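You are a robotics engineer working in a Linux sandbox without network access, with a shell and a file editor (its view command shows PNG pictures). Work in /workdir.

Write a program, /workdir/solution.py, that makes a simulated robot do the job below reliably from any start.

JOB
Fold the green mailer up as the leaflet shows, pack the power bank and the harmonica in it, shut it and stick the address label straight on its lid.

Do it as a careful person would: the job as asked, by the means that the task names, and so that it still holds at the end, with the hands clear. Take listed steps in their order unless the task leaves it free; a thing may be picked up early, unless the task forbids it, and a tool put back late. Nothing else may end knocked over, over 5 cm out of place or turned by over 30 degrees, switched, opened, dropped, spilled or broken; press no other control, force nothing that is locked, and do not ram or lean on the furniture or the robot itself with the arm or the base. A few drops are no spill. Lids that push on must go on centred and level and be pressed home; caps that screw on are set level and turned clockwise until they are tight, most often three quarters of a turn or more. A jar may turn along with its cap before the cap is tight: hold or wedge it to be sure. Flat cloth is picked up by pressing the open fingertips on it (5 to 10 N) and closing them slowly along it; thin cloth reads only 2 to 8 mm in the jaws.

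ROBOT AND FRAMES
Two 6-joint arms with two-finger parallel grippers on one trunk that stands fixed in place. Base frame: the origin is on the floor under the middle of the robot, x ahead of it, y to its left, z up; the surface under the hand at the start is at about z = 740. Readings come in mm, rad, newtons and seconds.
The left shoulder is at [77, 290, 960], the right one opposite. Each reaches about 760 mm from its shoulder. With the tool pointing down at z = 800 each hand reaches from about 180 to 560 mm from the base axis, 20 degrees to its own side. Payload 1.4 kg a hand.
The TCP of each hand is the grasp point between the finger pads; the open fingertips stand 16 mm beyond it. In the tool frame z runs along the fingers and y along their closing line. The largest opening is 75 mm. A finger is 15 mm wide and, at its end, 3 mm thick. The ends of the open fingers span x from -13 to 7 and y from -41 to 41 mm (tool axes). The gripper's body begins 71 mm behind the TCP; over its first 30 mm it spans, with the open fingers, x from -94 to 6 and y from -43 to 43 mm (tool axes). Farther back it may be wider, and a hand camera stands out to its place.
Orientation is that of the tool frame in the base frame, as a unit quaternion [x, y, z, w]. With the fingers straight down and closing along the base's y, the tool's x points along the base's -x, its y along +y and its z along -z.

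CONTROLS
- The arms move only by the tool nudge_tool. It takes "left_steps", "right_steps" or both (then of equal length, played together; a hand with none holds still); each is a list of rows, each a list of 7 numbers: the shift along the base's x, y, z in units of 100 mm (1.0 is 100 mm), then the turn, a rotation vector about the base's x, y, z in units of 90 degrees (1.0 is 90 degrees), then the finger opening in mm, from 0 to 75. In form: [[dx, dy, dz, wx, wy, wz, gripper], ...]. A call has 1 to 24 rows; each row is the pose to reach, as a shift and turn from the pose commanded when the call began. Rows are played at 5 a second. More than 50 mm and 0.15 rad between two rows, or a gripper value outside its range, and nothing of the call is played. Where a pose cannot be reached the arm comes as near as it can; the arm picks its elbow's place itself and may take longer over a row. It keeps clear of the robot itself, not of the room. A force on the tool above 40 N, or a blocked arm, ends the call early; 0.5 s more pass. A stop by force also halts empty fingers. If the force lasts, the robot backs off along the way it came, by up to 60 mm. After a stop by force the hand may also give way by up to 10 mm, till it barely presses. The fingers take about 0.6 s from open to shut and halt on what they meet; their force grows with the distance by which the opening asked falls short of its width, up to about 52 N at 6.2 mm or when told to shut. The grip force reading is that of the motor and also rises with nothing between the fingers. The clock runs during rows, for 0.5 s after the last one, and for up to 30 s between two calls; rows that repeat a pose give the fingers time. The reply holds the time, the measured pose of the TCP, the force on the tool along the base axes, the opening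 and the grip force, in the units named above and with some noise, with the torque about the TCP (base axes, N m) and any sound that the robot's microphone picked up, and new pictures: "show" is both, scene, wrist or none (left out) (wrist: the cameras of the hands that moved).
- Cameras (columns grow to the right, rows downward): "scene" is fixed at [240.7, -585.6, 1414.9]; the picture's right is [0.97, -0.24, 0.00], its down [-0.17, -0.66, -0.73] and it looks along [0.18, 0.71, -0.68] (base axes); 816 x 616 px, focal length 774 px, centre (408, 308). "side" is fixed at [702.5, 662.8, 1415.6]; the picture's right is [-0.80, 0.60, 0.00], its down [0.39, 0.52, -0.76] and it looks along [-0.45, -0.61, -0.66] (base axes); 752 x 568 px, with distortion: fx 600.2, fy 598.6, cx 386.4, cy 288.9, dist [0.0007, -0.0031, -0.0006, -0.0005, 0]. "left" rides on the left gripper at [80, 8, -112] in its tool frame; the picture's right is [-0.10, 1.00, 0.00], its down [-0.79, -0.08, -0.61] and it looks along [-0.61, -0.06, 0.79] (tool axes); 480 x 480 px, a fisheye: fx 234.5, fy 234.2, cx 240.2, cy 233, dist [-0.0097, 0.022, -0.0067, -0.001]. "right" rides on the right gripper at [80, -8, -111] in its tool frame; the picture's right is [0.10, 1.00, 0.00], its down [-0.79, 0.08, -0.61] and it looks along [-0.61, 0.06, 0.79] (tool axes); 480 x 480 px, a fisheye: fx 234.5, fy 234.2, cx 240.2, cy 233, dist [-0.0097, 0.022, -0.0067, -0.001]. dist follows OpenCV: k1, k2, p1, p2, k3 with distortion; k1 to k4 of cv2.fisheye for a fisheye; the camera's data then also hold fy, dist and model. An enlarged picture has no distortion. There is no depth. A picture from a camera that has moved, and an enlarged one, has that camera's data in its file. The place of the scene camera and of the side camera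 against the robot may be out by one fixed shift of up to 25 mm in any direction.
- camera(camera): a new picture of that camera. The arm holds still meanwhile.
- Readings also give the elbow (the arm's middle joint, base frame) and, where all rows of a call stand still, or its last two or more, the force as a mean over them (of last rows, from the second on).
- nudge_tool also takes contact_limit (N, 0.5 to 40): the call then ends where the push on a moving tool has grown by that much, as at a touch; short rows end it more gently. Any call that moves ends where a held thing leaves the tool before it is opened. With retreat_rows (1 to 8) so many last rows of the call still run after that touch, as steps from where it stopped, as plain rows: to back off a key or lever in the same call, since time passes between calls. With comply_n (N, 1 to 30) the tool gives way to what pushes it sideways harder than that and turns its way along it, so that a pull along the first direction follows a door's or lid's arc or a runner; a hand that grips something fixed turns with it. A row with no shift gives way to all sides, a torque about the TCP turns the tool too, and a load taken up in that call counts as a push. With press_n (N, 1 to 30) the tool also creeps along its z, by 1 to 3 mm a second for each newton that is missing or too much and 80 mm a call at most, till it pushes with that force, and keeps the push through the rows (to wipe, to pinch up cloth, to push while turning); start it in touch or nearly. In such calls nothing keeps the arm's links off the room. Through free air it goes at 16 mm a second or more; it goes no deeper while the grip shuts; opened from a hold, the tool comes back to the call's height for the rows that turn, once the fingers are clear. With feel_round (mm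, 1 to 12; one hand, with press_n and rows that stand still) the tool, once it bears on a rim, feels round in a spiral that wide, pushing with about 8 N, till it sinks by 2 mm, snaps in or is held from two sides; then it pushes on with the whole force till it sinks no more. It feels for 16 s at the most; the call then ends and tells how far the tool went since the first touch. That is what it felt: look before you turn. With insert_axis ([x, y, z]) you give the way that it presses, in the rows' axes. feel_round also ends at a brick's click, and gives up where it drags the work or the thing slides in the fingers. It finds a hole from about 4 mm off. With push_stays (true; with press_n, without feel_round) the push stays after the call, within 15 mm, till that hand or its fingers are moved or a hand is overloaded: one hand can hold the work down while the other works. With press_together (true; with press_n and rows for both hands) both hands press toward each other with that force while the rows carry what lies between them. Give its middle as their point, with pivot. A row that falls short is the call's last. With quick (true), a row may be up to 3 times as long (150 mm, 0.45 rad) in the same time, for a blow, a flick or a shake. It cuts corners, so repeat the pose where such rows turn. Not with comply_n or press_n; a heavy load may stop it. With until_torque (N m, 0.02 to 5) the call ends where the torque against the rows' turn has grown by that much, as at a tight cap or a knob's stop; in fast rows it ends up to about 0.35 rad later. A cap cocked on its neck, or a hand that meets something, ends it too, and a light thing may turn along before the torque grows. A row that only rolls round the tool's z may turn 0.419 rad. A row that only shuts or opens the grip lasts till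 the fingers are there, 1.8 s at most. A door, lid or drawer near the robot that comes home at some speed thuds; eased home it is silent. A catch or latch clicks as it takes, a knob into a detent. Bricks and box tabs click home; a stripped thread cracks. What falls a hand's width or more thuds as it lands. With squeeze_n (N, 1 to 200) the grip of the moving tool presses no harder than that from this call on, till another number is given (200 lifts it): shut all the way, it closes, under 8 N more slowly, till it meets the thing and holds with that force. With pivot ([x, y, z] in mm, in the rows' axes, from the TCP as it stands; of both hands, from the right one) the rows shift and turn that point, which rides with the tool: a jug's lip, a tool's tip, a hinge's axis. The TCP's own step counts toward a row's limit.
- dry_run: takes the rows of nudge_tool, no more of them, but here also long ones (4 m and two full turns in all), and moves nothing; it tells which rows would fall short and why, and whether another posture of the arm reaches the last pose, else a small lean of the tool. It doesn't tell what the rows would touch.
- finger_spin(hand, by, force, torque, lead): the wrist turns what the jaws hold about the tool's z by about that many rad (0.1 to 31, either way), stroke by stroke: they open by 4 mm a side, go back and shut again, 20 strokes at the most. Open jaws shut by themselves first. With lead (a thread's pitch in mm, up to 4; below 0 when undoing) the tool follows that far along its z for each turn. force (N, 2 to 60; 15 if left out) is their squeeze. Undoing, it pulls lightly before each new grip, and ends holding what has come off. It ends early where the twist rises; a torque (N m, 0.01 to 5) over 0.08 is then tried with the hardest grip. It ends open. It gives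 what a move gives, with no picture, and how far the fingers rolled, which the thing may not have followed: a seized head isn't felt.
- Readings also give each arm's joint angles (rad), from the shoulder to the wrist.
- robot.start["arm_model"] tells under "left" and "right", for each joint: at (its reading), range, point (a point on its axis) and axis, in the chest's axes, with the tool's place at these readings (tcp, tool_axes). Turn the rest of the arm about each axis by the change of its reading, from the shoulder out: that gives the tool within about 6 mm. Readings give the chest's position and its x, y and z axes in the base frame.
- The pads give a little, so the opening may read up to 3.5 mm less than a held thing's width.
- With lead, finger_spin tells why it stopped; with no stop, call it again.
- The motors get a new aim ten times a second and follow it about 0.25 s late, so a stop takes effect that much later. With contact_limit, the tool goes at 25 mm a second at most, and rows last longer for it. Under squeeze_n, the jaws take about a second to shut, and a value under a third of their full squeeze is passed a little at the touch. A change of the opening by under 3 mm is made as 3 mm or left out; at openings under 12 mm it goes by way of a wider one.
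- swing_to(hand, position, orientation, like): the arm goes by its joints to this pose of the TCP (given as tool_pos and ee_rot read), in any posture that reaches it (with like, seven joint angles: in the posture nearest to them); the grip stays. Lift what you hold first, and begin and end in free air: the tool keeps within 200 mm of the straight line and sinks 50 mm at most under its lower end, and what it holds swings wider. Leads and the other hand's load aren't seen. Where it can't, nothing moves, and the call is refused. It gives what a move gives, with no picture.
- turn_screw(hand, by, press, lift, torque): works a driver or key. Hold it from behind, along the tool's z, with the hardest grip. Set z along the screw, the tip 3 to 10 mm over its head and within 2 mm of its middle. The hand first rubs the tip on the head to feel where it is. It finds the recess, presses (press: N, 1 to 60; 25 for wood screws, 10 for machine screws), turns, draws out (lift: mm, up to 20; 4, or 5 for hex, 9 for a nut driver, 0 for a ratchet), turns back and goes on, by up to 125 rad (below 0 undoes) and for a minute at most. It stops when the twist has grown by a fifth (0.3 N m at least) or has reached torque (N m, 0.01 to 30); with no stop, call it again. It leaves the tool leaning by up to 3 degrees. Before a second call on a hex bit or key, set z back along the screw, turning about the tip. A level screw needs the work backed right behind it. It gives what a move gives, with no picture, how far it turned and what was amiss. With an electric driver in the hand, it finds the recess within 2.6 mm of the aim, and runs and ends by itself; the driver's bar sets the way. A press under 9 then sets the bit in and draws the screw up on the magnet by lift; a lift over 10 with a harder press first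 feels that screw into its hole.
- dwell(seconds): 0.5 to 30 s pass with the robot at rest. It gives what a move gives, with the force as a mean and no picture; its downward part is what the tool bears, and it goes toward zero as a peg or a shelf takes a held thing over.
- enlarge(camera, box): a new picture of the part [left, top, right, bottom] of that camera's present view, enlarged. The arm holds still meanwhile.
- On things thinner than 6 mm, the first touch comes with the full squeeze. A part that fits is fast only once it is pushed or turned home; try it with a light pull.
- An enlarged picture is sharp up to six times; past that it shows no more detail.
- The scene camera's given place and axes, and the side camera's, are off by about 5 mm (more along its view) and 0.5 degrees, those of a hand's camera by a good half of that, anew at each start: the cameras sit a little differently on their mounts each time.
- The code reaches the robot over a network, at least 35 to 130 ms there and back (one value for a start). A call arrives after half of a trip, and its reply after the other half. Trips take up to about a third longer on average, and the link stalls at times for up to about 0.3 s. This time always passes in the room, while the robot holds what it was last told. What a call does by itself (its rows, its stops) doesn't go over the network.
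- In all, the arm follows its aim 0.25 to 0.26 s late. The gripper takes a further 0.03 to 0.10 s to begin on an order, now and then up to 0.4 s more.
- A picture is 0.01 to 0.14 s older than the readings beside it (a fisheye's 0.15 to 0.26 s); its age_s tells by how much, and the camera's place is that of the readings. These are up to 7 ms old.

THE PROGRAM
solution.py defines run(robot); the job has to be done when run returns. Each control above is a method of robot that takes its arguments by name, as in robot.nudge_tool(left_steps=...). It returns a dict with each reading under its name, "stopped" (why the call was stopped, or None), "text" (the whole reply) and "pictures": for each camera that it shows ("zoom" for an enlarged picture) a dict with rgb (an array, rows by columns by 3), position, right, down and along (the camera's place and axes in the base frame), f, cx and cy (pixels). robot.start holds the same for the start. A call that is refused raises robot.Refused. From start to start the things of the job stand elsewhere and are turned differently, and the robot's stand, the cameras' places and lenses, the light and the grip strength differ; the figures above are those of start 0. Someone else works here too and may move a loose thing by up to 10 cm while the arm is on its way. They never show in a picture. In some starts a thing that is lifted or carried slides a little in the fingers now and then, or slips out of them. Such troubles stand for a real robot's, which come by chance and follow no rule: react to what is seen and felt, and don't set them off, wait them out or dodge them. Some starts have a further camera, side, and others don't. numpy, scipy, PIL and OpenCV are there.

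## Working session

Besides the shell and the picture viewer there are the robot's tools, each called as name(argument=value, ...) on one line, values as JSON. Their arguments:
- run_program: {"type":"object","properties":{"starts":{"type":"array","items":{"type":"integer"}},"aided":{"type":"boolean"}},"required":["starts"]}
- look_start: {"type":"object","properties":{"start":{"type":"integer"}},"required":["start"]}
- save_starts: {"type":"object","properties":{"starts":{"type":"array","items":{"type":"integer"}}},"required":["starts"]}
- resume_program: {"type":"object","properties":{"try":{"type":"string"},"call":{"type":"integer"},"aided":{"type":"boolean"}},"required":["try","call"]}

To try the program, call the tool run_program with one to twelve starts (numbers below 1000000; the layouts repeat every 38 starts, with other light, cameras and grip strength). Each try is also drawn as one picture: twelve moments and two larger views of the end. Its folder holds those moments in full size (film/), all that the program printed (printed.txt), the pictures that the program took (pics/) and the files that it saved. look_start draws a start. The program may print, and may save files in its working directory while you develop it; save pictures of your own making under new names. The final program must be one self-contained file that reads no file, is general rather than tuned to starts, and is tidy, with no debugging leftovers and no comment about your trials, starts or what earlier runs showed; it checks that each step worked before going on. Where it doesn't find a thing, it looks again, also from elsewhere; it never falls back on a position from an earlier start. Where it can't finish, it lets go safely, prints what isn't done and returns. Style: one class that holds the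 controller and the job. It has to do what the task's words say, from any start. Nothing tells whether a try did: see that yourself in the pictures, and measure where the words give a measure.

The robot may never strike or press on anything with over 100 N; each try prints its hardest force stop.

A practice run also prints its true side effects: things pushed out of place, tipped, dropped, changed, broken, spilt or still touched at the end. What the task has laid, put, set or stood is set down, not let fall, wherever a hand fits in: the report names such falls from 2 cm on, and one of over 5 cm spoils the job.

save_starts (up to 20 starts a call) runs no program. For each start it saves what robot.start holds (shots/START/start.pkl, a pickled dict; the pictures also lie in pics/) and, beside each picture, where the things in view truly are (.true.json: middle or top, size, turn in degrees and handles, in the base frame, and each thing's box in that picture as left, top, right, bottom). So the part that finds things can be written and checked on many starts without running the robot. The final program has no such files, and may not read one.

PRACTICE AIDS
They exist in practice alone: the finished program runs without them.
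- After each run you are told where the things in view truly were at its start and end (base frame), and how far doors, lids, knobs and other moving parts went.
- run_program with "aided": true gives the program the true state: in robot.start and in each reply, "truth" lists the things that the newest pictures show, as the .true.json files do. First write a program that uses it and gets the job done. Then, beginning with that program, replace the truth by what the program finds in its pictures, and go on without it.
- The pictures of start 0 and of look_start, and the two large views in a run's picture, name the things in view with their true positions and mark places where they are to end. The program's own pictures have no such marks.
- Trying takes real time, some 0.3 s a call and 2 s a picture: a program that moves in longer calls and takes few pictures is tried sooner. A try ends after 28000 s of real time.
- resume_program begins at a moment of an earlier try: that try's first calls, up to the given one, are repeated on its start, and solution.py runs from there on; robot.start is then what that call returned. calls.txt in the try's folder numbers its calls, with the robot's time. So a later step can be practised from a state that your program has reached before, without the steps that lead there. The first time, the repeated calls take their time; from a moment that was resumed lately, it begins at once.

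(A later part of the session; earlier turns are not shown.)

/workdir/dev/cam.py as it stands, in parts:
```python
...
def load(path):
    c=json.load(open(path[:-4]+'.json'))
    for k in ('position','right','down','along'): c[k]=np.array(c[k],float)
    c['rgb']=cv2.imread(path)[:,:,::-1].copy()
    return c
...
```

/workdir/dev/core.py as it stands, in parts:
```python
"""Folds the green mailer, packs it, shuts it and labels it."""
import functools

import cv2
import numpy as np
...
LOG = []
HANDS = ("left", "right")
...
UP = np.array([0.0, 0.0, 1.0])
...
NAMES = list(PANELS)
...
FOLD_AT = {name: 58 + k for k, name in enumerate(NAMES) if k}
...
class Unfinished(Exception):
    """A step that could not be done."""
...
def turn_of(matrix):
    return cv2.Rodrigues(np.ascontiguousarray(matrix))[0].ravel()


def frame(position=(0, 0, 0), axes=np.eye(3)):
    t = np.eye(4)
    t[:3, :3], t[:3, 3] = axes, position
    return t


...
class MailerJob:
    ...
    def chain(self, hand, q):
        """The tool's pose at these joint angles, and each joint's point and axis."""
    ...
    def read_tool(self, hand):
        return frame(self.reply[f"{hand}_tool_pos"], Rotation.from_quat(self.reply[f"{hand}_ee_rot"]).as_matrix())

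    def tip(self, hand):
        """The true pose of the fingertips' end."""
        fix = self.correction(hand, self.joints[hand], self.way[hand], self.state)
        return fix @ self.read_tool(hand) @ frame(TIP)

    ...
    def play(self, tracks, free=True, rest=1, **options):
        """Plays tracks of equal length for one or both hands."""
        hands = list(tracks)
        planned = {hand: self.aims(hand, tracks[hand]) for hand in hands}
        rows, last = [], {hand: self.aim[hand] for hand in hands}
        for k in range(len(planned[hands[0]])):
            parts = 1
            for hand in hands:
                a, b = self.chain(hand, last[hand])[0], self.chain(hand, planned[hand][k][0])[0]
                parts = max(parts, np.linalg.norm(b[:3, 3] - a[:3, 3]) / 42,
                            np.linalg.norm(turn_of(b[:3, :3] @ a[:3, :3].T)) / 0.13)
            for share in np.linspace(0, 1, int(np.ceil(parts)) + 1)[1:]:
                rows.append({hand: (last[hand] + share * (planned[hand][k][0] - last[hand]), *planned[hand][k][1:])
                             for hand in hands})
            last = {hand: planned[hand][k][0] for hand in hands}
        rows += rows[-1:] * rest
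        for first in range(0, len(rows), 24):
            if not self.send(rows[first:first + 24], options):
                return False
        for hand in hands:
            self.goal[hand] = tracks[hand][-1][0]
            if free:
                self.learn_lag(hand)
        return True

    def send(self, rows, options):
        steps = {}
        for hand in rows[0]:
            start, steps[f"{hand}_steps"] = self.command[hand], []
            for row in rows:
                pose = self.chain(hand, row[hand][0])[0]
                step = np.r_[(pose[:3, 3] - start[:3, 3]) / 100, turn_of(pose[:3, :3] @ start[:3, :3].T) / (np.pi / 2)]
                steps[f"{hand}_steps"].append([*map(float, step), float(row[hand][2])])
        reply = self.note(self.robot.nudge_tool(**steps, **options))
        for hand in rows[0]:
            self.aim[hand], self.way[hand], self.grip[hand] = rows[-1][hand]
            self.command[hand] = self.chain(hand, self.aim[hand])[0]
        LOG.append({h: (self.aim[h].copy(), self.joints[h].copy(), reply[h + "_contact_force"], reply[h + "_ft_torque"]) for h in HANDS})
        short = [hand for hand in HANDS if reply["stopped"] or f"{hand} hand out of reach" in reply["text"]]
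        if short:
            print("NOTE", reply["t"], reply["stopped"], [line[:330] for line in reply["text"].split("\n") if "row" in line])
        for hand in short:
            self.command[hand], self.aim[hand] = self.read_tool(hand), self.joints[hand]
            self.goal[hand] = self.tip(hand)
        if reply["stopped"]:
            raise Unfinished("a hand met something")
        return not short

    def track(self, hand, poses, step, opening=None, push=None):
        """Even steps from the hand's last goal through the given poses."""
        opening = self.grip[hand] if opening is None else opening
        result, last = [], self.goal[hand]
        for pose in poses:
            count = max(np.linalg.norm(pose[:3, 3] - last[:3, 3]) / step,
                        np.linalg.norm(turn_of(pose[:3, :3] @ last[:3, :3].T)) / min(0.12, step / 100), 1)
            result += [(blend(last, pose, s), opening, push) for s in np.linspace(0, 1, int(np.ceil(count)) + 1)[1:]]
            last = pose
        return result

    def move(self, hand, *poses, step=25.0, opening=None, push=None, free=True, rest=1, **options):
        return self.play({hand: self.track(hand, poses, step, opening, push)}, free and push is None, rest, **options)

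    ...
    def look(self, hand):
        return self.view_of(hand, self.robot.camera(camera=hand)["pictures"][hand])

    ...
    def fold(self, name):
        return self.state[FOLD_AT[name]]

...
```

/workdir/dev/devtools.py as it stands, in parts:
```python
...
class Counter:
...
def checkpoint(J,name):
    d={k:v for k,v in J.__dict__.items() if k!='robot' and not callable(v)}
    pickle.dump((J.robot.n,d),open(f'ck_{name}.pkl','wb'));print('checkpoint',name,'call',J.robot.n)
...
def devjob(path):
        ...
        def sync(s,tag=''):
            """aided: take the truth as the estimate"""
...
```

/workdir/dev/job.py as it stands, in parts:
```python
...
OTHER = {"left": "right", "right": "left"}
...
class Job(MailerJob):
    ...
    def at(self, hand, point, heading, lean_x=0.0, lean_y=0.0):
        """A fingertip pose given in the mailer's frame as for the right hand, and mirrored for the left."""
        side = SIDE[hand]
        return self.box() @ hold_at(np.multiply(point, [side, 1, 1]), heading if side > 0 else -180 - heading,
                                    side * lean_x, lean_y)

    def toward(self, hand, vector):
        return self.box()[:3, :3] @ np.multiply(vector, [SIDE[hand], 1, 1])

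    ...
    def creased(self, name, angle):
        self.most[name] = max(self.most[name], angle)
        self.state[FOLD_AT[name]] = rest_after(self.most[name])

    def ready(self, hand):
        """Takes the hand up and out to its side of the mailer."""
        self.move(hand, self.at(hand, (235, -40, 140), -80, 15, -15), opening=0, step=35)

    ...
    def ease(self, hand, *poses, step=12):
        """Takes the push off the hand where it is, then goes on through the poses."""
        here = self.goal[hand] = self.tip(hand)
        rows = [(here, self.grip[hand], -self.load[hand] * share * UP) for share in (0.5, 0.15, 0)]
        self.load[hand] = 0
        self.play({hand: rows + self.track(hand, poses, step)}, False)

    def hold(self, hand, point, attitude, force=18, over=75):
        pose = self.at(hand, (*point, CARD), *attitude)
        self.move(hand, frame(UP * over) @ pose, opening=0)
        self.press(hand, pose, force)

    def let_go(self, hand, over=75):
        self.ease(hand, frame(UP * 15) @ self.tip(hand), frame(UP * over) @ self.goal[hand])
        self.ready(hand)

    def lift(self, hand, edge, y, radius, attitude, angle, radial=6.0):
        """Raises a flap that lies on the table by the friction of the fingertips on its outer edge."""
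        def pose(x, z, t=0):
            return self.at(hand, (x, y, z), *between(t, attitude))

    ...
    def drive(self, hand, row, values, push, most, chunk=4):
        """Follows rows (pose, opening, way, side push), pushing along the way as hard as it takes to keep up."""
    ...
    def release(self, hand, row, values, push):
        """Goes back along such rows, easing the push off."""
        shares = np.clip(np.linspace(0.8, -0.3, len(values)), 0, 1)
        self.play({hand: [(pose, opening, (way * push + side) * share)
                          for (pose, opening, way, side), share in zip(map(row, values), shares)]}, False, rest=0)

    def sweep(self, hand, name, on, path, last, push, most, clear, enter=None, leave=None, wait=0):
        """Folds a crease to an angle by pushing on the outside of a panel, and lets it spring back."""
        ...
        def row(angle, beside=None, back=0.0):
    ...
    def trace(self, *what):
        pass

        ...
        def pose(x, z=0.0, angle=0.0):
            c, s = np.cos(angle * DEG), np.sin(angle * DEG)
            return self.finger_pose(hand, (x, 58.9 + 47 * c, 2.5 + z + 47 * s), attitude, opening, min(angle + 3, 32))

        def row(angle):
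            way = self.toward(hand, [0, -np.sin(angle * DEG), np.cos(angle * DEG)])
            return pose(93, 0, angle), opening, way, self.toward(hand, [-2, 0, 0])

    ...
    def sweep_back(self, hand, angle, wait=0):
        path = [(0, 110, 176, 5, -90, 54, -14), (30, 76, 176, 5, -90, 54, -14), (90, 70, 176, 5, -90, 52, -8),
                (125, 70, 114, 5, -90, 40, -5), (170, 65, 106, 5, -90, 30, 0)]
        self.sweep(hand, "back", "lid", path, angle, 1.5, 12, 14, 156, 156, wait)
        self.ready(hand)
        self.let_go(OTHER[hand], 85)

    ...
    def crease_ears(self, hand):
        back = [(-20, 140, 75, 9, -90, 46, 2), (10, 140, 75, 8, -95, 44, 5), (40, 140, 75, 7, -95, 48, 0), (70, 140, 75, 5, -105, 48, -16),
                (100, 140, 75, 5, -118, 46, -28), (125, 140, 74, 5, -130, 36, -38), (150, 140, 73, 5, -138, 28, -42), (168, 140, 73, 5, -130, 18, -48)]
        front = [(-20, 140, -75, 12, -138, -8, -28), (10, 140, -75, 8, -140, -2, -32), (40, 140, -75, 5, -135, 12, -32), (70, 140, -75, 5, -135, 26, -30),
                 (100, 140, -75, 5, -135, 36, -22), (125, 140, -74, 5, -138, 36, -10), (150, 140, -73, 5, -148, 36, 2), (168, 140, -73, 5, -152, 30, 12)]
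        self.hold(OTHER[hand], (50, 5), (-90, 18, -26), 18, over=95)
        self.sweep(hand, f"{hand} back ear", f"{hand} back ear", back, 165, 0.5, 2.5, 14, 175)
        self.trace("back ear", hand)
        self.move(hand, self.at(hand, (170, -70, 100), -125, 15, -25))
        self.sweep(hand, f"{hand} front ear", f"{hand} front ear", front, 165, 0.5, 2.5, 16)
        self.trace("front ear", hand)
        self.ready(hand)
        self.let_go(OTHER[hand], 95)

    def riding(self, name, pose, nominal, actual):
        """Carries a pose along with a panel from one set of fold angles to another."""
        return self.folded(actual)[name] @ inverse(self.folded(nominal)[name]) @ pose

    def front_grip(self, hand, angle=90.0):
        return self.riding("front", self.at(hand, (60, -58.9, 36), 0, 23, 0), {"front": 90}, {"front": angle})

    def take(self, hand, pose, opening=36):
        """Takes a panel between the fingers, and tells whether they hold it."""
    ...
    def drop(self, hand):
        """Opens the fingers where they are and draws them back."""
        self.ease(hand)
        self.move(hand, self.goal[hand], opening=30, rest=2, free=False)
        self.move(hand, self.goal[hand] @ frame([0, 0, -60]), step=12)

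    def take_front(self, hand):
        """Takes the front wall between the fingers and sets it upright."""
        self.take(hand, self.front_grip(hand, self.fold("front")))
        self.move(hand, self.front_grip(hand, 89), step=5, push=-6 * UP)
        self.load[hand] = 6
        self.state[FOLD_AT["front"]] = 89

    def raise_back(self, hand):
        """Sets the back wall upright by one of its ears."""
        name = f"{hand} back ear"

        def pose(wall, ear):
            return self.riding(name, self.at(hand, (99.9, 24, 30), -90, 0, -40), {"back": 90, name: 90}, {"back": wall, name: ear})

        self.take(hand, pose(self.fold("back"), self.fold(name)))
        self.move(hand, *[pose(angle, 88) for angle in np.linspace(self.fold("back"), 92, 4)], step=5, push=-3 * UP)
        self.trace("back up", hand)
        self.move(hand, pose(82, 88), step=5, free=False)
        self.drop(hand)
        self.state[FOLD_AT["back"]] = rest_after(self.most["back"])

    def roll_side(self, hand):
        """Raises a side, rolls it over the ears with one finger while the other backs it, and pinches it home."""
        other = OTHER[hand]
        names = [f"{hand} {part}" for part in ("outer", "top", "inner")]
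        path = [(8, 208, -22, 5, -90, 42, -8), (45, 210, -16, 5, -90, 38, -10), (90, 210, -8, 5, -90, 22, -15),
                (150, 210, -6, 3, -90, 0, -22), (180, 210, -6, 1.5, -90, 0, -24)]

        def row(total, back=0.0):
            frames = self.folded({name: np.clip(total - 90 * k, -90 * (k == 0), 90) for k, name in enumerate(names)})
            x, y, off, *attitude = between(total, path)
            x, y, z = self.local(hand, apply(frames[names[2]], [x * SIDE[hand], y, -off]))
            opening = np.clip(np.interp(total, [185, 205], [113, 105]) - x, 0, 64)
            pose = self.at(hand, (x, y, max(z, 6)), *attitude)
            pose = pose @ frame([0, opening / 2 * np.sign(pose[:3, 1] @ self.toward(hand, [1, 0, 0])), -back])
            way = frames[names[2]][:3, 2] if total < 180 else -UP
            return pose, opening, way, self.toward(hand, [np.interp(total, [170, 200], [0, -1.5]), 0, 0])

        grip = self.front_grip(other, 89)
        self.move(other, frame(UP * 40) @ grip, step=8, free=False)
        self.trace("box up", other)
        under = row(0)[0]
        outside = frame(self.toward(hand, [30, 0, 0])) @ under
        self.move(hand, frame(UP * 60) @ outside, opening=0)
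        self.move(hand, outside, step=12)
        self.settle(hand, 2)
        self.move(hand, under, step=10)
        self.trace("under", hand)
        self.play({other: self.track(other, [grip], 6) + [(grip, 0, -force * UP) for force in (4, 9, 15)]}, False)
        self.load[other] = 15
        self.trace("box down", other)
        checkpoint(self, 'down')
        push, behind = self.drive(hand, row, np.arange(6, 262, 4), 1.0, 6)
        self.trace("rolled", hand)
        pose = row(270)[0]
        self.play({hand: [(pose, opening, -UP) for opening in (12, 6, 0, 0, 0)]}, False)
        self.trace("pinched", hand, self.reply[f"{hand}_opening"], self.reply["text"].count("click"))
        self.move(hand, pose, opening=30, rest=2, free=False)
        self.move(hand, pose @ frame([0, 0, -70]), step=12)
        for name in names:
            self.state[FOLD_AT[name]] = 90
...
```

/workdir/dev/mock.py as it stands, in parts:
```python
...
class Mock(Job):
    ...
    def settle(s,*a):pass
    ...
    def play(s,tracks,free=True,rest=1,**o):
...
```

resume_program(try="runs/048_start29", call=81, aided=true)

```text
start 29: the program ran to its end; ended at 330 s after 92 calls; force stops 0; side effects: none; picture: runs/049_start29/film.png
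truly, at the start (base frame, mm): green mailer middle [404.0, -6.0, 741.0], turned -78.0 degrees; power bank middle [446.0, 327.0, 749.0], turned -57.0 degrees; green mailer inside top [408.0, -6.0, 743.0], turned -78.0 degrees; harmonica middle [325.0, 286.0, 749.0], turned -133.0 degrees; address label middle [359.0, -351.0, 815.0], turned -85.0 degrees; green mailer right front ear middle [345.0, -148.0, 741.0], turned to -0.0 degrees (shut 90.0, open 0.0); green mailer left inner wall middle [364.0, 186.0, 741.0], turned to 0.0 degrees (shut 90.0, open 0.0); green mailer left wall top middle [370.0, 155.0, 741.0], turned to 0.0 degrees (shut 90.0, open 0.0); green mailer front wall middle [318.0, -24.0, 741.0], turned to 0.0 degrees (shut 90.0, open 0.0); green mailer left outer wall middle [377.0, 123.0, 741.0], turned to -0.0 degrees (shut 90.0, open 0.0); green mailer right outer wall middle [431.0, -136.0, 741.0], turned to -0.0 degrees (shut 90.0, open 0.0); green mailer right wall top middle [438.0, -168.0, 741.0], turned to 0.0 degrees (shut 90.0, open 0.0); green mailer left back ear middle [463.0, 135.0, 741.0], turned to 0.0 degrees (shut 90.0, open 0.0); green mailer right inner wall middle [445.0, -199.0, 741.0], turned to 0.0 degrees (shut 90.0, open 0.0); green mailer left front ear middle [293.0, 99.0, 741.0], turned to -0.0 degrees (shut 90.0, open 0.0); green mailer right back ear middle [515.0, -112.0, 741.0], turned to 0.0 degrees (shut 90.0, open 0.0)
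truly, at the end (base frame, mm): green mailer middle [400.0, 1.0, 742.0], turned -90.0 degrees; power bank middle [446.0, 327.0, 749.0], turned -57.0 degrees; green mailer inside top [404.0, 1.0, 743.0], turned -90.0 degrees; harmonica middle [325.0, 286.0, 749.0], turned -133.0 degrees; address label middle [359.0, -351.0, 815.0], turned -85.0 degrees; green mailer right lid wing middle [454.0, -112.0, 858.0], turned to 10.6 degrees (shut 90.0, open 0.0); green mailer right inner wall middle [399.0, -195.0, 742.0], turned to 0.1 degrees (shut 90.0, open 0.0); green mailer left inner wall middle [402.0, 198.0, 741.0], turned to 0.3 degrees (shut 90.0, open 0.0); green mailer left lid wing middle [453.0, 113.0, 858.0], turned to 18.0 degrees (shut 90.0, open 0.0); label feeder middle [400.0, -347.0, 777.0], turned -85.0 degrees; green mailer left front ear middle [328.0, 123.0, 770.0], turned to -36.6 degrees (shut 90.0, open 0.0); green mailer right wall top middle [399.0, -163.0, 742.0], turned to 0.1 degrees (shut 90.0, open 0.0); green mailer left wall top middle [402.0, 166.0, 742.0], turned to -0.3 degrees (shut 90.0, open 0.0); green mailer right front ear middle [326.0, -119.0, 770.0], turned to -36.6 degrees (shut 90.0, open 0.0); green mailer right outer wall middle [399.0, -131.0, 742.0], turned to 0.0 degrees (shut 90.0, open 0.0); green mailer left outer wall middle [401.0, 134.0, 742.0], turned to 0.0 degrees (shut 90.0, open 0.0)
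truly, parts that move: green mailer right front ear turns from 90 (shut) to 0 (open) degrees: -0 at the start, -68.1 to 0.7 on the way, -36.6 at the end; green mailer left inner wall turns from 90 (shut) to 0 (open) degrees: 0 at the start, 0 to 2 on the way, 0.3 at the end; green mailer left wall top turns from 90 (shut) to 0 (open) degrees: 0 at the start, -0.3 to 2.9 on the way, -0.3 at the end; green mailer front wall turns from 90 (shut) to 0 (open) degrees: 0 at the start, 0 to 157.8 on the way, 92 at the end; green mailer left outer wall turns from 90 (shut) to 0 (open) degrees: -0 at the start, -6.1 to 9.7 on the way, 0 at the end; green mailer right outer wall turns from 90 (shut) to 0 (open) degrees: -0 at the start, -0.2 to 1.3 on the way, 0 at the end; green mailer right wall top turns from 90 (shut) to 0 (open) degrees: 0 at the start, 0 to 0.1 on the way, 0.1 at the end; green mailer left back ear turns from 90 (shut) to 0 (open) degrees: 0 at the start, -50.2 to 38.6 on the way, -23.4 at the end
#95 swept 11.7 0.4 err [ 12.1   0.8 -10.0] {Lwing:25,back:97,Lbackear:17,lid:-13,tuck:-9,box:(9,-5,0,0)}
back #101 [384.0, -22.0, 741.0] -78.0 0 {'Rfront ear': 0.7, 'Lback ear': 17.1, 'back': 46.6}
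checkpoint a call 101
#108 tipped err [ 2.1 -1.1  2.3] {Lwing:24,back:44,Lbackear:17,front:45,box:(-1,20,-1,44)}
#112 taken 2.4 err [-0.4  6.1  6.2] {Lwing:24,front:12,back:43,Lbackear:17,box:(-1,19,-1,43)}
#116 turned [ 61.8 -35.1  30.9] err [-4.2 10.3  0.4] {front:112,back:43,box:(-7,12,0,0)}
front #122 [402.0, 2.0, 741.0] -90.0 0 {'Rfront ear': 0.7, 'Lback ear': 17.1, 'back': 43.1, 'front': 56.9}
checkpoint a2 call 122
#127 held err [ 6.3 -5.2 -2.3] {back:43,Lbackear:17,front:57,Lwing:24}
#141 swept [ 63.5 -20.6  21.8] err [ 1.5 -6.0 -1.0] {Rfrontear:-61,front:156,back:43,Lbackear:17,Lfrontear:-61}
front #147 [402.0, 2.0, 742.0] -90.0 0 {'Lfront ear': -36.6, 'Rfront ear': -36.6, 'Lback ear': 17.1, 'back': 43.1, 'front': 93.4}
checkpoint b call 147
#167 swept 12.0 8.4 err [-3.9 -2.6 10.4] {Rbackear:-25,Rwing:11,back:148,lid:2,Lbackear:-25,front:93,Lwing:24}
back #173 [400.0, 1.0, 742.0] -90.0 0 {'Rwing': 10.6, 'Lwing': 18.0, 'Lfront ear': -36.6, 'Rfront ear': -36.6, 'front': 91.7}
checkpoint c call 173
```

```bash
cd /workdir
python3 - <<'E'
s=open('dev/job.py').read()
s=s.replace('''        self.hold(OTHER[hand], (50, 5), (-90, 18, -26), 18, over=95)
        self.sweep(hand, f"{hand} back ear"''','''        self.sweep(hand, f"{hand} back ear"''').replace('''        self.ready(hand)
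        self.let_go(OTHER[hand], 95)
''','''        self.ready(hand)
''')
s=s.replace('''        self.move(hand, self.front_grip(hand, 89), step=5, push=-6 * UP)
        self.load[hand] = 6
        self.state[FOLD_AT["front"]] = 89
''','''        self.state[FOLD_AT["front"]] = 89
        self.set_down(hand)

    def set_down(self, hand, force=14):
        grip = self.front_grip(hand, 89)
        self.play({hand: self.track(hand, [grip], 6) + [(grip, 0, -force * share * UP) for share in (0.3, 0.6, 1)]}, False)
        self.load[hand] = force
''')
i=s.index("        grip = self.front_grip(other, 89)\n        self.move(other, frame(UP * 40)");j=s.index("        push, behind = self.drive(hand, row, np.arange(6, 262, 4)")
s=s[:i]+'''        self.ease(other, frame(UP * 34) @ self.front_grip(other, 89), step=8)
        self.trace("box up", other)
        under = row(0)[0]
        outside = frame(self.toward(hand, [30, 0, 0])) @ under
        self.move(hand, frame(UP * 60) @ outside, opening=0)
        self.move(hand, outside, step=12)
        self.settle(hand, 2)
        self.move(hand, under, step=10)
        self.trace("under", hand)
        self.set_down(other)
        self.trace("box down", other)
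        first = 6
        if upright:
            push, behind = self.drive(hand, row, np.arange(6, 71, 4), 1.0, 6)
            self.creased(names[0], 58)
            first = 16
            self.release(hand, row, np.arange(62, first, -9), push)
            self.move(hand, row(first, 50)[0], frame(UP * 70) @ row(first, 50)[0], step=15, free=False)
            self.raise_back(hand)
            self.move(hand, frame(UP * 70) @ row(first, 50)[0], row(first, 50)[0], opening=0)
            self.move(hand, row(first)[0], step=12, rest=0)
        checkpoint(self, hand + 'down')
'''+s[j:]
s=s.replace("np.arange(6, 262, 4)","np.arange(first, 262, 4)").replace("def roll_side(self, hand):","def roll_side(self, hand, upright=False):")
s=s.replace('''        self.move(hand, pose(82, 88), step=5, free=False)
''','''        self.move(hand, pose(87, 88), step=5, free=False)
''')
open('dev/job.py','w').write(s)
E
cat > dev/m1.py <<'E'
from mock import *
import job;job.checkpoint=lambda *a:0
for x in(385,):
    print(x);J=Mock(x);J.reply=dict(J.reply,text='')
    class R:
        def dwell(s,**k):pass
    J.robot=R();J.creased('back',158);J.creased('front',160)
    for h in HANDS:J.creased(h+' wing',50);J.state[FOLD_AT[h+' front ear']]=-37;J.state[FOLD_AT[h+' back ear']]=-15
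    J.take_front('left');J.crease_ears('right');J.drop('left');J.ready('left');J.state[FOLD_AT['back']]=68
    J.take_front('right');J.crease_ears('left');J.roll_side('left',True)
E
cd dev; python3 m1.py | grep -v feeder; cd ..
cat > solution.py <<'E'
import sys
sys.path.insert(0,'/workdir/dev')
from job import *
from devtools import *
def run(robot):
    J=devjob('/workdir/runs/049_start29/ck_c.pkl')(robot)
    J.quiet=True;J.shots=('rolled','pinched')
    J.state[FOLD_AT['back']]=85;J.state[FOLD_AT['left back ear']]=-23;J.state[FOLD_AT['right back ear']]=-12
    J.take_front('left');J.crease_ears('right');J.drop('left');J.ready('left');J.look('right');J.sync('ears');checkpoint(J,'d')
    J.take_front('right');J.crease_ears('left');J.look('left');J.sync('ears');checkpoint(J,'e')
    if min(J.fold(n) for n in NAMES if 'ear' in n)<65:return
    J.quiet=False
    J.roll_side('left',True);J.look('left');J.sync('side');checkpoint(J,'f')
E
```

```text
385
  take_front:304/take:292 l:front -1 ([2,-4,-28],[60,-60,36])
  crease_ears:272/sweep:156 l:front -1 ([2,-4,-28],[225,-19,133])
  crease_ears:272/sweep:157 r:right back ear -4 ([2,4,-28],[131,87,16])
  crease_ears:272/sweep:158 r:right wing -3 ([-69,36,-81],[68,34,17])
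  crease_ears:272/sweep:158 r:right wing -10 ([-85,36,-81],[62,44,16])
  crease_ears:275/sweep:156 leaned 1 ('r',[113.0,-103.0,96.0])
  crease_ears:275/sweep:157 leaned -7 ('r',[114.0,-101.0,66.0])
  crease_ears:275/sweep:157 r:right front ear -4 ([-23,6,-26],[114,-98,17])
  crease_ears:275/sweep:157 r:platform -1 [113,-103,86]
  drop:298/ease:69 l:front -1 ([2,-4,-28],[60,-60,36])
  take_front:304/take:292 r:front -1 ([2,4,-28],[60,-60,36])
  crease_ears:272/sweep:156 r:front -1 ([2,4,-28],[225,-19,131])
  crease_ears:272/sweep:157 l:left back ear -3 ([-10,-4,-28],[131,90,6])
  crease_ears:275/sweep:157 l:left front ear -4 ([-23,-6,-26],[114,-98,17])
  crease_ears:275/sweep:157 l:platform -1 [113,-103,86]
  roll_side:344/ease:69 r:front -1 ([2,4,-28],[60,-60,36])
  roll_side:362/raise_back:320 l:left wing -8 ([-85,36,-81],[100,37,41])
  roll_side:362/raise_back:320 l:left back ear 2 ([2,4,-28],[100,37,41])
  roll_side:362/raise_back:321 l:left front ear 4 ([2,-4,-28],[101,23,29])
  roll_side:362/raise_back:321 l:left back ear -1 ([-4,-4,-28],[101,30,36])
  roll_side:369 l:left front ear -2 ([-4,4,-28],[100,-6,18])
```

```bash
cd /workdir; sed -i 's/self.at(hand, (99.9, 24, 30), -90, 0, -40)/self.at(hand, (99.9, 22, 28), -90, 0, -47)/' dev/job.py
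```

```text
(no output)
```

resume_program(try="runs/049_start29", call=173, aided=true)

```text
start 29: the program crashed; ended at 545 s after 126 calls; force stops 0; side effects: parcel front is still touched; parcel left side is still touched; parcel left inner is still touched; picture: runs/050_start29/film.png
truly, at the start (base frame, mm): green mailer middle [404.0, -6.0, 741.0], turned -78.0 degrees; power bank middle [446.0, 327.0, 749.0], turned -57.0 degrees; green mailer inside top [408.0, -6.0, 743.0], turned -78.0 degrees; harmonica middle [325.0, 286.0, 749.0], turned -133.0 degrees; address label middle [359.0, -351.0, 815.0], turned -85.0 degrees; green mailer right front ear middle [345.0, -148.0, 741.0], turned to -0.0 degrees (shut 90.0, open 0.0); green mailer left inner wall middle [364.0, 186.0, 741.0], turned to 0.0 degrees (shut 90.0, open 0.0); green mailer left wall top middle [370.0, 155.0, 741.0], turned to 0.0 degrees (shut 90.0, open 0.0); green mailer front wall middle [318.0, -24.0, 741.0], turned to 0.0 degrees (shut 90.0, open 0.0); green mailer left outer wall middle [377.0, 123.0, 741.0], turned to -0.0 degrees (shut 90.0, open 0.0); green mailer right outer wall middle [431.0, -136.0, 741.0], turned to -0.0 degrees (shut 90.0, open 0.0); green mailer right wall top middle [438.0, -168.0, 741.0], turned to 0.0 degrees (shut 90.0, open 0.0); green mailer left back ear middle [463.0, 135.0, 741.0], turned to 0.0 degrees (shut 90.0, open 0.0); green mailer right inner wall middle [445.0, -199.0, 741.0], turned to 0.0 degrees (shut 90.0, open 0.0); green mailer left front ear middle [293.0, 99.0, 741.0], turned to -0.0 degrees (shut 90.0, open 0.0); green mailer right back ear middle [515.0, -112.0, 741.0], turned to 0.0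 degrees (shut 90.0, open 0.0)
truly, at the end (base frame, mm): green mailer middle [396.0, -4.0, 741.0], turned -91.0 degrees; power bank middle [446.0, 327.0, 749.0], turned -57.0 degrees; green mailer inside top [400.0, -4.0, 743.0], turned -91.0 degrees; harmonica middle [325.0, 286.0, 749.0], turned -133.0 degrees; address label middle [359.0, -351.0, 815.0], turned -85.0 degrees; green mailer left inner wall middle [397.0, 75.0, 786.0], turned to 107.8 degrees (shut 90.0, open 0.0); green mailer left wall top middle [397.0, 97.0, 803.0], turned to 24.6 degrees (shut 90.0, open 0.0); green mailer left outer wall middle [397.0, 99.0, 771.0], turned to 90.2 degrees (shut 90.0, open 0.0); green mailer left front ear middle [364.0, 96.0, 769.0], turned to 91.4 degrees (shut 90.0, open 0.0); green mailer right front ear middle [362.0, -104.0, 769.0], turned to 88.1 degrees (shut 90.0, open 0.0); green mailer left back ear middle [439.0, 95.0, 776.0], turned to 91.1 degrees (shut 90.0, open 0.0); green mailer front wall middle [337.0, -3.0, 770.0], turned to 89.8 degrees (shut 90.0, open 0.0); green mailer right outer wall middle [394.0, -137.0, 742.0], turned to 0.1 degrees (shut 90.0, open 0.0); green mailer right back ear middle [437.0, -105.0, 776.0], turned to 88.1 degrees (shut 90.0, open 0.0); green mailer left lid wing middle [474.0, 99.0, 858.0], turned to 57.0 degrees (shut 90.0, open 0.0); green mailer back wall middle [464.0, -5.0, 769.0], turned to 72.5 degrees (shut 90.0, open 0.0)
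truly, parts that move: green mailer right front ear turns from 90 (shut) to 0 (open) degrees: -0 at the start, -68.1 to 155.9 on the way, 88.1 at the end; green mailer left inner wall turns from 90 (shut) to 0 (open) degrees: 0 at the start, 0 to 107.8 on the way, 107.8 at the end; green mailer left wall top turns from 90 (shut) to 0 (open) degrees: 0 at the start, -0.3 to 57.2 on the way, 24.6 at the end; green mailer front wall turns from 90 (shut) to 0 (open) degrees: 0 at the start, 0 to 157.8 on the way, 89.8 at the end; green mailer left outer wall turns from 90 (shut) to 0 (open) degrees: -0 at the start, -6.1 to 90.5 on the way, 90.2 at the end; green mailer right outer wall turns from 90 (shut) to 0 (open) degrees: -0 at the start, -0.2 to 1.3 on the way, 0.1 at the end; green mailer right wall top turns from 90 (shut) to 0 (open) degrees: 0 at the start, 0 to 0.1 on the way, 0.1 at the end; green mailer left back ear turns from 90 (shut) to 0 (open) degrees: 0 at the start, -50.2 to 166.6 on the way, 91.1 at the end
4 -2.0 0.9 {Louter:44,Lwing:24};   70 0.6 0.6 {Linner:7,Louter:58};#279 taken 2.2 err [-4.6 -0.1  1.4] {Lbackear:89,Rfrontear:88,Louter:25,Lfrontear:91,Ltop:1,front:90,Linner:1,Lwing:24,Rbackear:88,back:77,box:(6,-1,0,0)}
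#280 back up err [-3.6 -2.4  1.1] {Lbackear:87,Louter:25,Lfrontear:91,Rfrontear:88,Ltop:1,front:90,Linner:1,Lwing:24,Rbackear:88,back:90,box:(5,-1,0,1)}
checkpoint leftdown call 286
   32 -2.5 1.0 {Linner:1,Ltop:2,Louter:34,Lbackear:87,back:87,box:(5,-1,0,0)};   52 -1.3 0.5 {Linner:4,Ltop:4,Louter:48};   68 1.6 0.3 {Linner:6,Ltop:6,Louter:58};   84 10.0 0.6 {Linner:4,Ltop:5,Lwing:35,Louter:70,back:82};   100 2.7 2.4 {Linner:1,Ltop:3,Louter:88,Lwing:79,Lbackear:89,back:72,box:(6,-1,0,0)};   116 2.4 2.9 {Linner:7,Ltop:10,Louter:90,Lwing:103,Lbackear:91};   132 -1.7 3.3 {Linner:13,Ltop:30,Lfrontear:92,Lbackear:94,Lwing:57,back:71};   148 -2.3 3.0 {Linner:14,Ltop:50,Lbackear:98,back:72};   164 -0.6 2.6 {Ltop:57,Linner:24,Lbackear:100};   180 1.5 2.5 {Ltop:48,Linner:54,Lbackear:98};   196 2.2 2.8 {Linner:72,Ltop:41,Lfrontear:91,Lbackear:95};   212 6.8 3.1 {Linner:85,Ltop:36,Lbackear:94};NOTE 544.8 stopped in row 4 (left hand): the held thing left the tool; the commanded pose is now the measured one ['stopped in row 4 (left hand): the held thing left the tool; the commanded pose is now the measured one']
Traceback (most recent call last):
  File "solution.py", line 13, in run
    J.roll_side('left',True);J.look('left');J.sync('side');checkpoint(J,'f')
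    ~~~~~~~~~~~^^^^^^^^^^^^^
  File "/workdir/dev/job.py", line 366, in roll_side
    push, behind = self.drive(hand, row, np.arange(first, 262, 4), 1.0, 6)
                   ~~~~~~~~~~^^^^^^^^^^^^^^^^^^^^^^^^^^^^^^^^^^^^^^^^^^^^^
  File "/workdir/dev/job.py", line 128, in drive
    self.play({hand: [(pose, opening, way * push + side) for pose, opening, way, side in rows]}, False, rest=0)
    ~~~~~~~~~^^^^^^^^^^^^^^^^^^^^^^^^^^^^^^^^^^^^^^^^^^^^^^^^^^^^^^^^^^^^^^^^^^^^^^^^^^^^^^^^^^^^^^^^^^^^^^^^^^
  File "/workdir/dev/core.py", line 361, in play
    if not self.send(rows[first:first + 24], options):
           ~~~~~~~~~^^^^^^^^^^^^^^^^^^^^^^^^^^^^^^^^^
  File "/workdir/dev/core.py", line 389, in send
    raise Unfinished("a hand met something")
core.Unfinished: a hand met something
```

```bash
head -c 1500 /workdir/runs/050_start29/printed.txt
```

```text
#179 taken 2.4 err [ 1.0 -0.1 -1.8] {Lfrontear:-37,front:92,back:90,Lwing:18,Lbackear:-23,Rwing:11}
#193 swept 0.8 -1.7 err [-2.7  0.7 -0.5] {Rbackear:169,Lfrontear:-37,front:88,back:78,Rwing:10,Rfrontear:-37,box:(0,-2,0,0)}
#195 back ear err [-0.4 -1.9 -2.5] {Lfrontear:-37,front:88,Rbackear:88,Rfrontear:-37,Rwing:10,back:78,box:(0,-2,0,0)}
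#212 swept 2.5 5.3 err [0.2 5.6 5.6] {Rfrontear:156,Lfrontear:-37,front:88,Rbackear:88,back:77,Rwing:13,box:(-2,-1,1,0)}
#214 front ear err [-2.1  0.5 -0.5] {Lfrontear:-37,front:88,Rfrontear:88,Rbackear:88,back:77,Rwing:10,box:(-1,-2,0,0)}
ears #220 [398.0, 2.0, 741.0] -90.0 0 {'Lfront ear': -36.6, 'Lwing': 18.0, 'Rwing': 10.3, 'Rfront ear': 88.2, 'front': 88.3}
checkpoint d call 220
#224 taken 2.6 err [ 0.8 -0.8 -0.9] {Rfrontear:88,front:88,Rbackear:88,back:77,Rwing:10}
#239 swept 0.7 -0.9 err [-4.1 -0.6  0.8] {Lbackear:167,Rfrontear:88,back:80,front:90,Rbackear:88,Lwing:18,box:(0,-2,0,0)}
#241 back ear err [-0.2 -1.7 -1.3] {Rfrontear:88,front:90,Lbackear:87,Lfrontear:-37,Rbackear:88,Lwing:18,back:80,box:(0,-2,0,0)}
#258 swept 1.9 -4.1 err [ 1.4 -5.0 -0.4] {Lfrontear:172,Rfrontear:88,front:91,Lbackear:87,Rbackear:88,back:77,box:(0,-2,0,0)}
#260 front ear err [-0.6 -1.6  0.4] {Rfrontear:88,front:91,Lfrontear:91,Rbackear:88,Lbackear:87,back:77,box:(0,-2,0,0)}
ears #262 [396.0, 2.0, 742.0] -90.0 0 {'Rfront ear': 88.1, 'front': 90.6, 'Rback ear': 88.2, 'back': 76.8, 'Rwing': 10.3, 'Lfront ear': 91.1}
checkpoint e call 262
#263 box up err [ 0.
```

```bash
cd /workdir
python3 - <<'E'
s=open('dev/core.py').read()
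old=s[s.index('        short = [hand for hand in HANDS if reply["stopped"]'):s.index('    def track(self, hand, poses')]
new='''        short = [hand for hand in HANDS if reply["stopped"] or f"{hand} hand out of reach" in reply["text"]]
        if short:
            print("NOTE", reply["t"], [line[:130] for line in reply["text"].split("\\n") if "row" in line], LOG[-2:][0]["right"][2], reply["right_contact_force"])
        slipped = "left the tool" in (reply["stopped"] or "")
        if slipped:
            short = list(rows[0])
        for hand in short:
            self.command[hand], self.aim[hand] = self.read_tool(hand), self.joints[hand]
            self.goal[hand] = self.tip(hand)
        if slipped:
            done = int(re.search(r"row (\\d+)", reply["stopped"])[1])
            return self.send(self.spaced(rows[min(done, len(rows) - 1):])[:24], options)
        if reply["stopped"]:
            raise Unfinished("a hand met something")
        return not short

'''
s=s.replace(old,new).replace("import functools\n","import functools\nimport re\n")
old=s[s.index('        rows, last = [], {hand: self.aim[hand] for hand in hands}'):s.index('        rows += rows[-1:] * rest')]
s=s.replace(old,'''        rows = self.spaced([dict(zip(hands, row)) for row in zip(*planned.values())])
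''')
s=s.replace('''    def send(self, rows, options):''','''    def spaced(self, rows):
        """The rows, with more put in wherever a step would be too long."""
        result, last = [], dict(self.aim)
        for row in rows:
            parts = 1
            for hand in row:
                a, b = self.chain(hand, last[hand])[0], self.chain(hand, row[hand][0])[0]
                parts = max(parts, np.linalg.norm(b[:3, 3] - a[:3, 3]) / 42,
                            np.linalg.norm(turn_of(b[:3, :3] @ a[:3, :3].T)) / 0.13)
            for share in np.linspace(0, 1, int(np.ceil(parts)) + 1)[1:]:
                result.append({hand: (last[hand] + share * (row[hand][0] - last[hand]), *row[hand][1:]) for hand in row})
            last = {hand: row[hand][0] for hand in row}
        return result

    def send(self, rows, options):''')
open('dev/core.py','w').write(s)
s=open('dev/job.py').read()
s=s.replace('''    def roll_side(self, hand, upright=False):''','''    def straighten_wing(self, hand):
        name = f"{hand} wing"

        def pose(angle):
            return self.riding(name, self.at(hand, (121, 58.9, 126), 0, 45, 0), {"back": 90, "lid": 0, name: 0}, {name: angle})

        self.take(hand, pose(self.fold(name)))
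        self.move(hand, *[pose(angle) for angle in np.linspace(self.fold(name), -18, 4)], step=8, free=False)
        self.trace("wing back", hand)
        self.move(hand, pose(-4), step=8, free=False)
        self.drop(hand)
        self.state[FOLD_AT[name]] = 0

    def roll_side(self, hand, upright=False):''')
s=s.replace('''        path = [(0, 110, 176, 5, -90, 54, -14), (30, 76, 176, 5, -90, 54, -14), (90, 70, 176, 5, -90, 52, -8),
                (125, 70, 114, 5, -90, 40, -5), (170, 65, 106, 5, -90, 30, 0)]''','''        path = [(0, 122, 190, 5, -90, 54, -14), (60, 120, 190, 5, -90, 50, -10), (97, 116, 190, 5, -90, 45, -4),
                (128, 70, 114, 5, -90, 40, -3), (170, 65, 106, 5, -90, 30, 0)]''')
open('dev/job.py','w').write(s)
E
cat > dev/m1.py <<'E'
from mock import *
import job;job.checkpoint=lambda *a:0
for x in(396,):
    print(x);J=Mock(x);J.reply=dict(J.reply,text='')
    class R:
        def dwell(s,**k):pass
    J.robot=R();J.creased('back',158);J.creased('front',160)
    for h in HANDS:J.creased(h+' wing',50);J.state[FOLD_AT[h+' front ear']]=90;J.state[FOLD_AT[h+' back ear']]=90
    J.state[FOLD_AT['back']]=77
    J.take_front('right');J.straighten_wing('left')
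E
cd dev; python3 m1.py | grep -v feeder; cd ..
cat > solution.py <<'E'
import sys
sys.path.insert(0,'/workdir/dev')
from job import *
from devtools import *
def run(robot):
    J=devjob('/workdir/runs/050_start29/ck_e.pkl')(robot)
    J.shots=('rolled','pinched');J.state[FOLD_AT['left wing']]=20
    J.quiet=False
    J.straighten_wing('left');J.ready('left')
    J.roll_side('left',True);J.look('left');J.sync('side');checkpoint(J,'f')
    if J.fold('left top')<80:return
    J.drop('right');J.ready('right');J.look('left');J.sync('free')
    J.take_front('left');J.straighten_wing('right');J.ready('right')
    J.roll_side('right');J.drop('left');J.ready('left');J.look('left');J.sync('side');checkpoint(J,'g')
E
```

```text
396
  take_front:304/take:292 r:front -1 ([2,4,-28],[60,-60,36])
  straighten_wing:333/take:288 r:front -1 ([2,4,-28],[224,-26,146])
  straighten_wing:333/take:292 l:left wing -2 ([-15,4,-28],[119,76,125])
  straighten_wing:334 reach -3 ('l',[120,96,121])
  straighten_wing:334 J4 3 ('l',[120,91,122])
  straighten_wing:334 l:left wing -4 ([-15,-4,-28],[119,78,125])
```

resume_program(try="runs/050_start29", call=262, aided=true)

```text
start 29: the program crashed; ended at 624 s after 81 calls; force stops 0; side effects: parcel front is still touched; picture: runs/051_start29/film.png
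truly, at the start (base frame, mm): green mailer middle [404.0, -6.0, 741.0], turned -78.0 degrees; power bank middle [446.0, 327.0, 749.0], turned -57.0 degrees; green mailer inside top [408.0, -6.0, 743.0], turned -78.0 degrees; harmonica middle [325.0, 286.0, 749.0], turned -133.0 degrees; address label middle [359.0, -351.0, 815.0], turned -85.0 degrees; green mailer right front ear middle [345.0, -148.0, 741.0], turned to -0.0 degrees (shut 90.0, open 0.0); green mailer left inner wall middle [364.0, 186.0, 741.0], turned to 0.0 degrees (shut 90.0, open 0.0); green mailer left wall top middle [370.0, 155.0, 741.0], turned to 0.0 degrees (shut 90.0, open 0.0); green mailer front wall middle [318.0, -24.0, 741.0], turned to 0.0 degrees (shut 90.0, open 0.0); green mailer left outer wall middle [377.0, 123.0, 741.0], turned to -0.0 degrees (shut 90.0, open 0.0); green mailer right outer wall middle [431.0, -136.0, 741.0], turned to -0.0 degrees (shut 90.0, open 0.0); green mailer right wall top middle [438.0, -168.0, 741.0], turned to 0.0 degrees (shut 90.0, open 0.0); green mailer left back ear middle [463.0, 135.0, 741.0], turned to 0.0 degrees (shut 90.0, open 0.0); green mailer right inner wall middle [445.0, -199.0, 741.0], turned to 0.0 degrees (shut 90.0, open 0.0); green mailer left front ear middle [293.0, 99.0, 741.0], turned to -0.0 degrees (shut 90.0, open 0.0); green mailer right back ear middle [515.0, -112.0, 741.0], turned to 0.0 degrees (shut 90.0, open 0.0)
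truly, at the end (base frame, mm): green mailer middle [385.0, 0.0, 761.0], turned -90.0 degrees; power bank middle [446.0, 327.0, 749.0], turned -57.0 degrees; green mailer inside top [390.0, 0.0, 762.0], turned -90.0 degrees; harmonica middle [325.0, 286.0, 749.0], turned -133.0 degrees; address label middle [359.0, -351.0, 815.0], turned -85.0 degrees; green mailer left front ear middle [353.0, 99.0, 797.0], turned to 89.5 degrees (shut 90.0, open 0.0); green mailer front wall middle [327.0, -1.0, 797.0], turned to 82.9 degrees (shut 90.0, open 0.0); green mailer left inner wall middle [390.0, 95.0, 794.0], turned to 107.3 degrees (shut 90.0, open 0.0); green mailer left wall top middle [393.0, 99.0, 821.0], turned to 69.8 degrees (shut 90.0, open 0.0); green mailer left outer wall middle [389.0, 103.0, 791.0], turned to 89.7 degrees (shut 90.0, open 0.0); green mailer right inner wall middle [385.0, -197.0, 758.0], turned to 0.0 degrees (shut 90.0, open 0.0); green mailer right wall top middle [385.0, -165.0, 758.0], turned to 0.1 degrees (shut 90.0, open 0.0); green mailer left back ear middle [423.0, 99.0, 787.0], turned to 89.5 degrees (shut 90.0, open 0.0); label feeder middle [400.0, -347.0, 777.0], turned -85.0 degrees; green mailer right outer wall middle [385.0, -133.0, 758.0], turned to 0.3 degrees (shut 90.0, open 0.0); green mailer back wall middle [449.0, -1.0, 782.0], turned to 87.1 degrees (shut 90.0, open 0.0)
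truly, parts that move: green mailer right front ear turns from 90 (shut) to 0 (open) degrees: -0 at the start, -36.6 to 155.9 on the way, 88.1 at the end; green mailer left inner wall turns from 90 (shut) to 0 (open) degrees: 0 at the start, 0 to 109.8 on the way, 107.3 at the end; green mailer left wall top turns from 90 (shut) to 0 (open) degrees: 0 at the start, -0.3 to 98.9 on the way, 69.8 at the end; green mailer front wall turns from 90 (shut) to 0 (open) degrees: 0 at the start, 0 to 91.7 on the way, 82.9 at the end; green mailer left outer wall turns from 90 (shut) to 0 (open) degrees: -0 at the start, -0 to 90.4 on the way, 89.7 at the end; green mailer right outer wall turns from 90 (shut) to 0 (open) degrees: -0 at the start, -0 to 0.4 on the way, 0.3 at the end; green mailer right wall top turns from 90 (shut) to 0 (open) degrees: 0 at the start, 0 to 0.1 on the way, 0.1 at the end; green mailer left back ear turns from 90 (shut) to 0 (open) degrees: 0 at the start, -23.4 to 166.6 on the way, 89.5 at the end
8,front:91,Rbackear:88,back:87,box:(6,-4,0,0)}
#316 pinched 8.6 0 err [-5.4  4.8  4.9] {Linner:110,Louter:90,Ltop:70,Lfrontear:90,Lbackear:90,Rfrontear:88,front:91,Rbackear:88,back:87,box:(6,-4,0,0)}
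side #320 [392.0, -4.0, 742.0] -90.0 0 {'Rfront ear': 88.1, 'front': 90.9, 'Rback ear': 88.1, 'back': 86.8, 'Rwing': 10.3, 'Lfront ear': 89.6, 'Linner': 109.1}
checkpoint f call 320
free #325 [392.0, -4.0, 741.0] -90.0 0 {'Rwing': 10.3, 'Ltop': 69.5, 'Rfront ear': 88.1, 'Lfront ear': 89.6, 'Louter': 89.9, 'Linner': 109.0, 'front': 90.6}
#330 taken 2.4 err [ 0.1 -1.4  0.4] {Lfrontear:90,Linner:109,Ltop:70,front:91,Louter:90,Lbackear:90,back:86,box:(0,-3,0,0)}
#335 taken 2.2 err [ 1.1 -0.6 -3.8] {Rwing:11,Lfrontear:90,Linner:108,front:89,Ltop:70,Louter:90,Lbackear:90,Rbackear:88,back:86,Rfrontear:88,box:(0,-3,0,0)}
#336 wing back err [-0.3  0.3  0.6] {Rwing:-17,Lfrontear:90,Linner:108,Ltop:70,front:91,Louter:90,Lbackear:90,Rbackear:88,back:84,box:(0,-2,0,2)}
#342 box up err [ 2.5 -4.4 -6.1] {Lfrontear:90,front:84,Linner:108,Ltop:70,Louter:90,Lbackear:90,back:87,box:(-4,-7,0,6)}
Traceback (most recent call last):
  File "solution.py", line 14, in run
    J.roll_side('right');J.drop('left');J.ready('left');J.look('left');J.sync('side');checkpoint(J,'g')
    ~~~~~~~~~~~^^^^^^^^^
  File "/workdir/dev/job.py", line 362, in roll_side
    self.move(hand, outside, step=12)
    ~~~~~~~~~^^^^^^^^^^^^^^^^^^^^^^^^
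  File "/workdir/dev/core.py", line 415, in move
    return self.play({hand: self.track(hand, poses, step, opening, push)}, free and push is None, rest, **options)
           ~~~~~~~~~^^^^^^^^^^^^^^^^^^^^^^^^^^^^^^^^^^^^^^^^^^^^^^^^^^^^^^^^^^^^^^^^^^^^^^^^^^^^^^^^^^^^^^^^^^^^^^
  File "/workdir/dev/core.py", line 348, in play
    planned = {hand: self.aims(hand, tracks[hand]) for hand in hands}
                     ~~~~~~~~~^^^^^^^^^^^^^^^^^^^^
  File "/workdir/dev/core.py", line 333, in aims
    new, miss = self.motors_for(hand, self.leaned_clear(hand, pose, opening), q)
                                      ~~~~~~~~~~~~~~~~~^^^^^^^^^^^^^^^^^^^^^
  File "/workdir/dev/core.py", line 308, in leaned_clear
    raise Unfinished(f"the {hand} hand has no room at {np.round(pose[:3, 3])}")
core.Unfinished: the right hand has no room at [ 369.0 -242.0  758.0]
```

```bash
wc -c /workdir/runs/051_start29/printed.txt
```

```text
4510 /workdir/runs/051_start29/printed.txt
```

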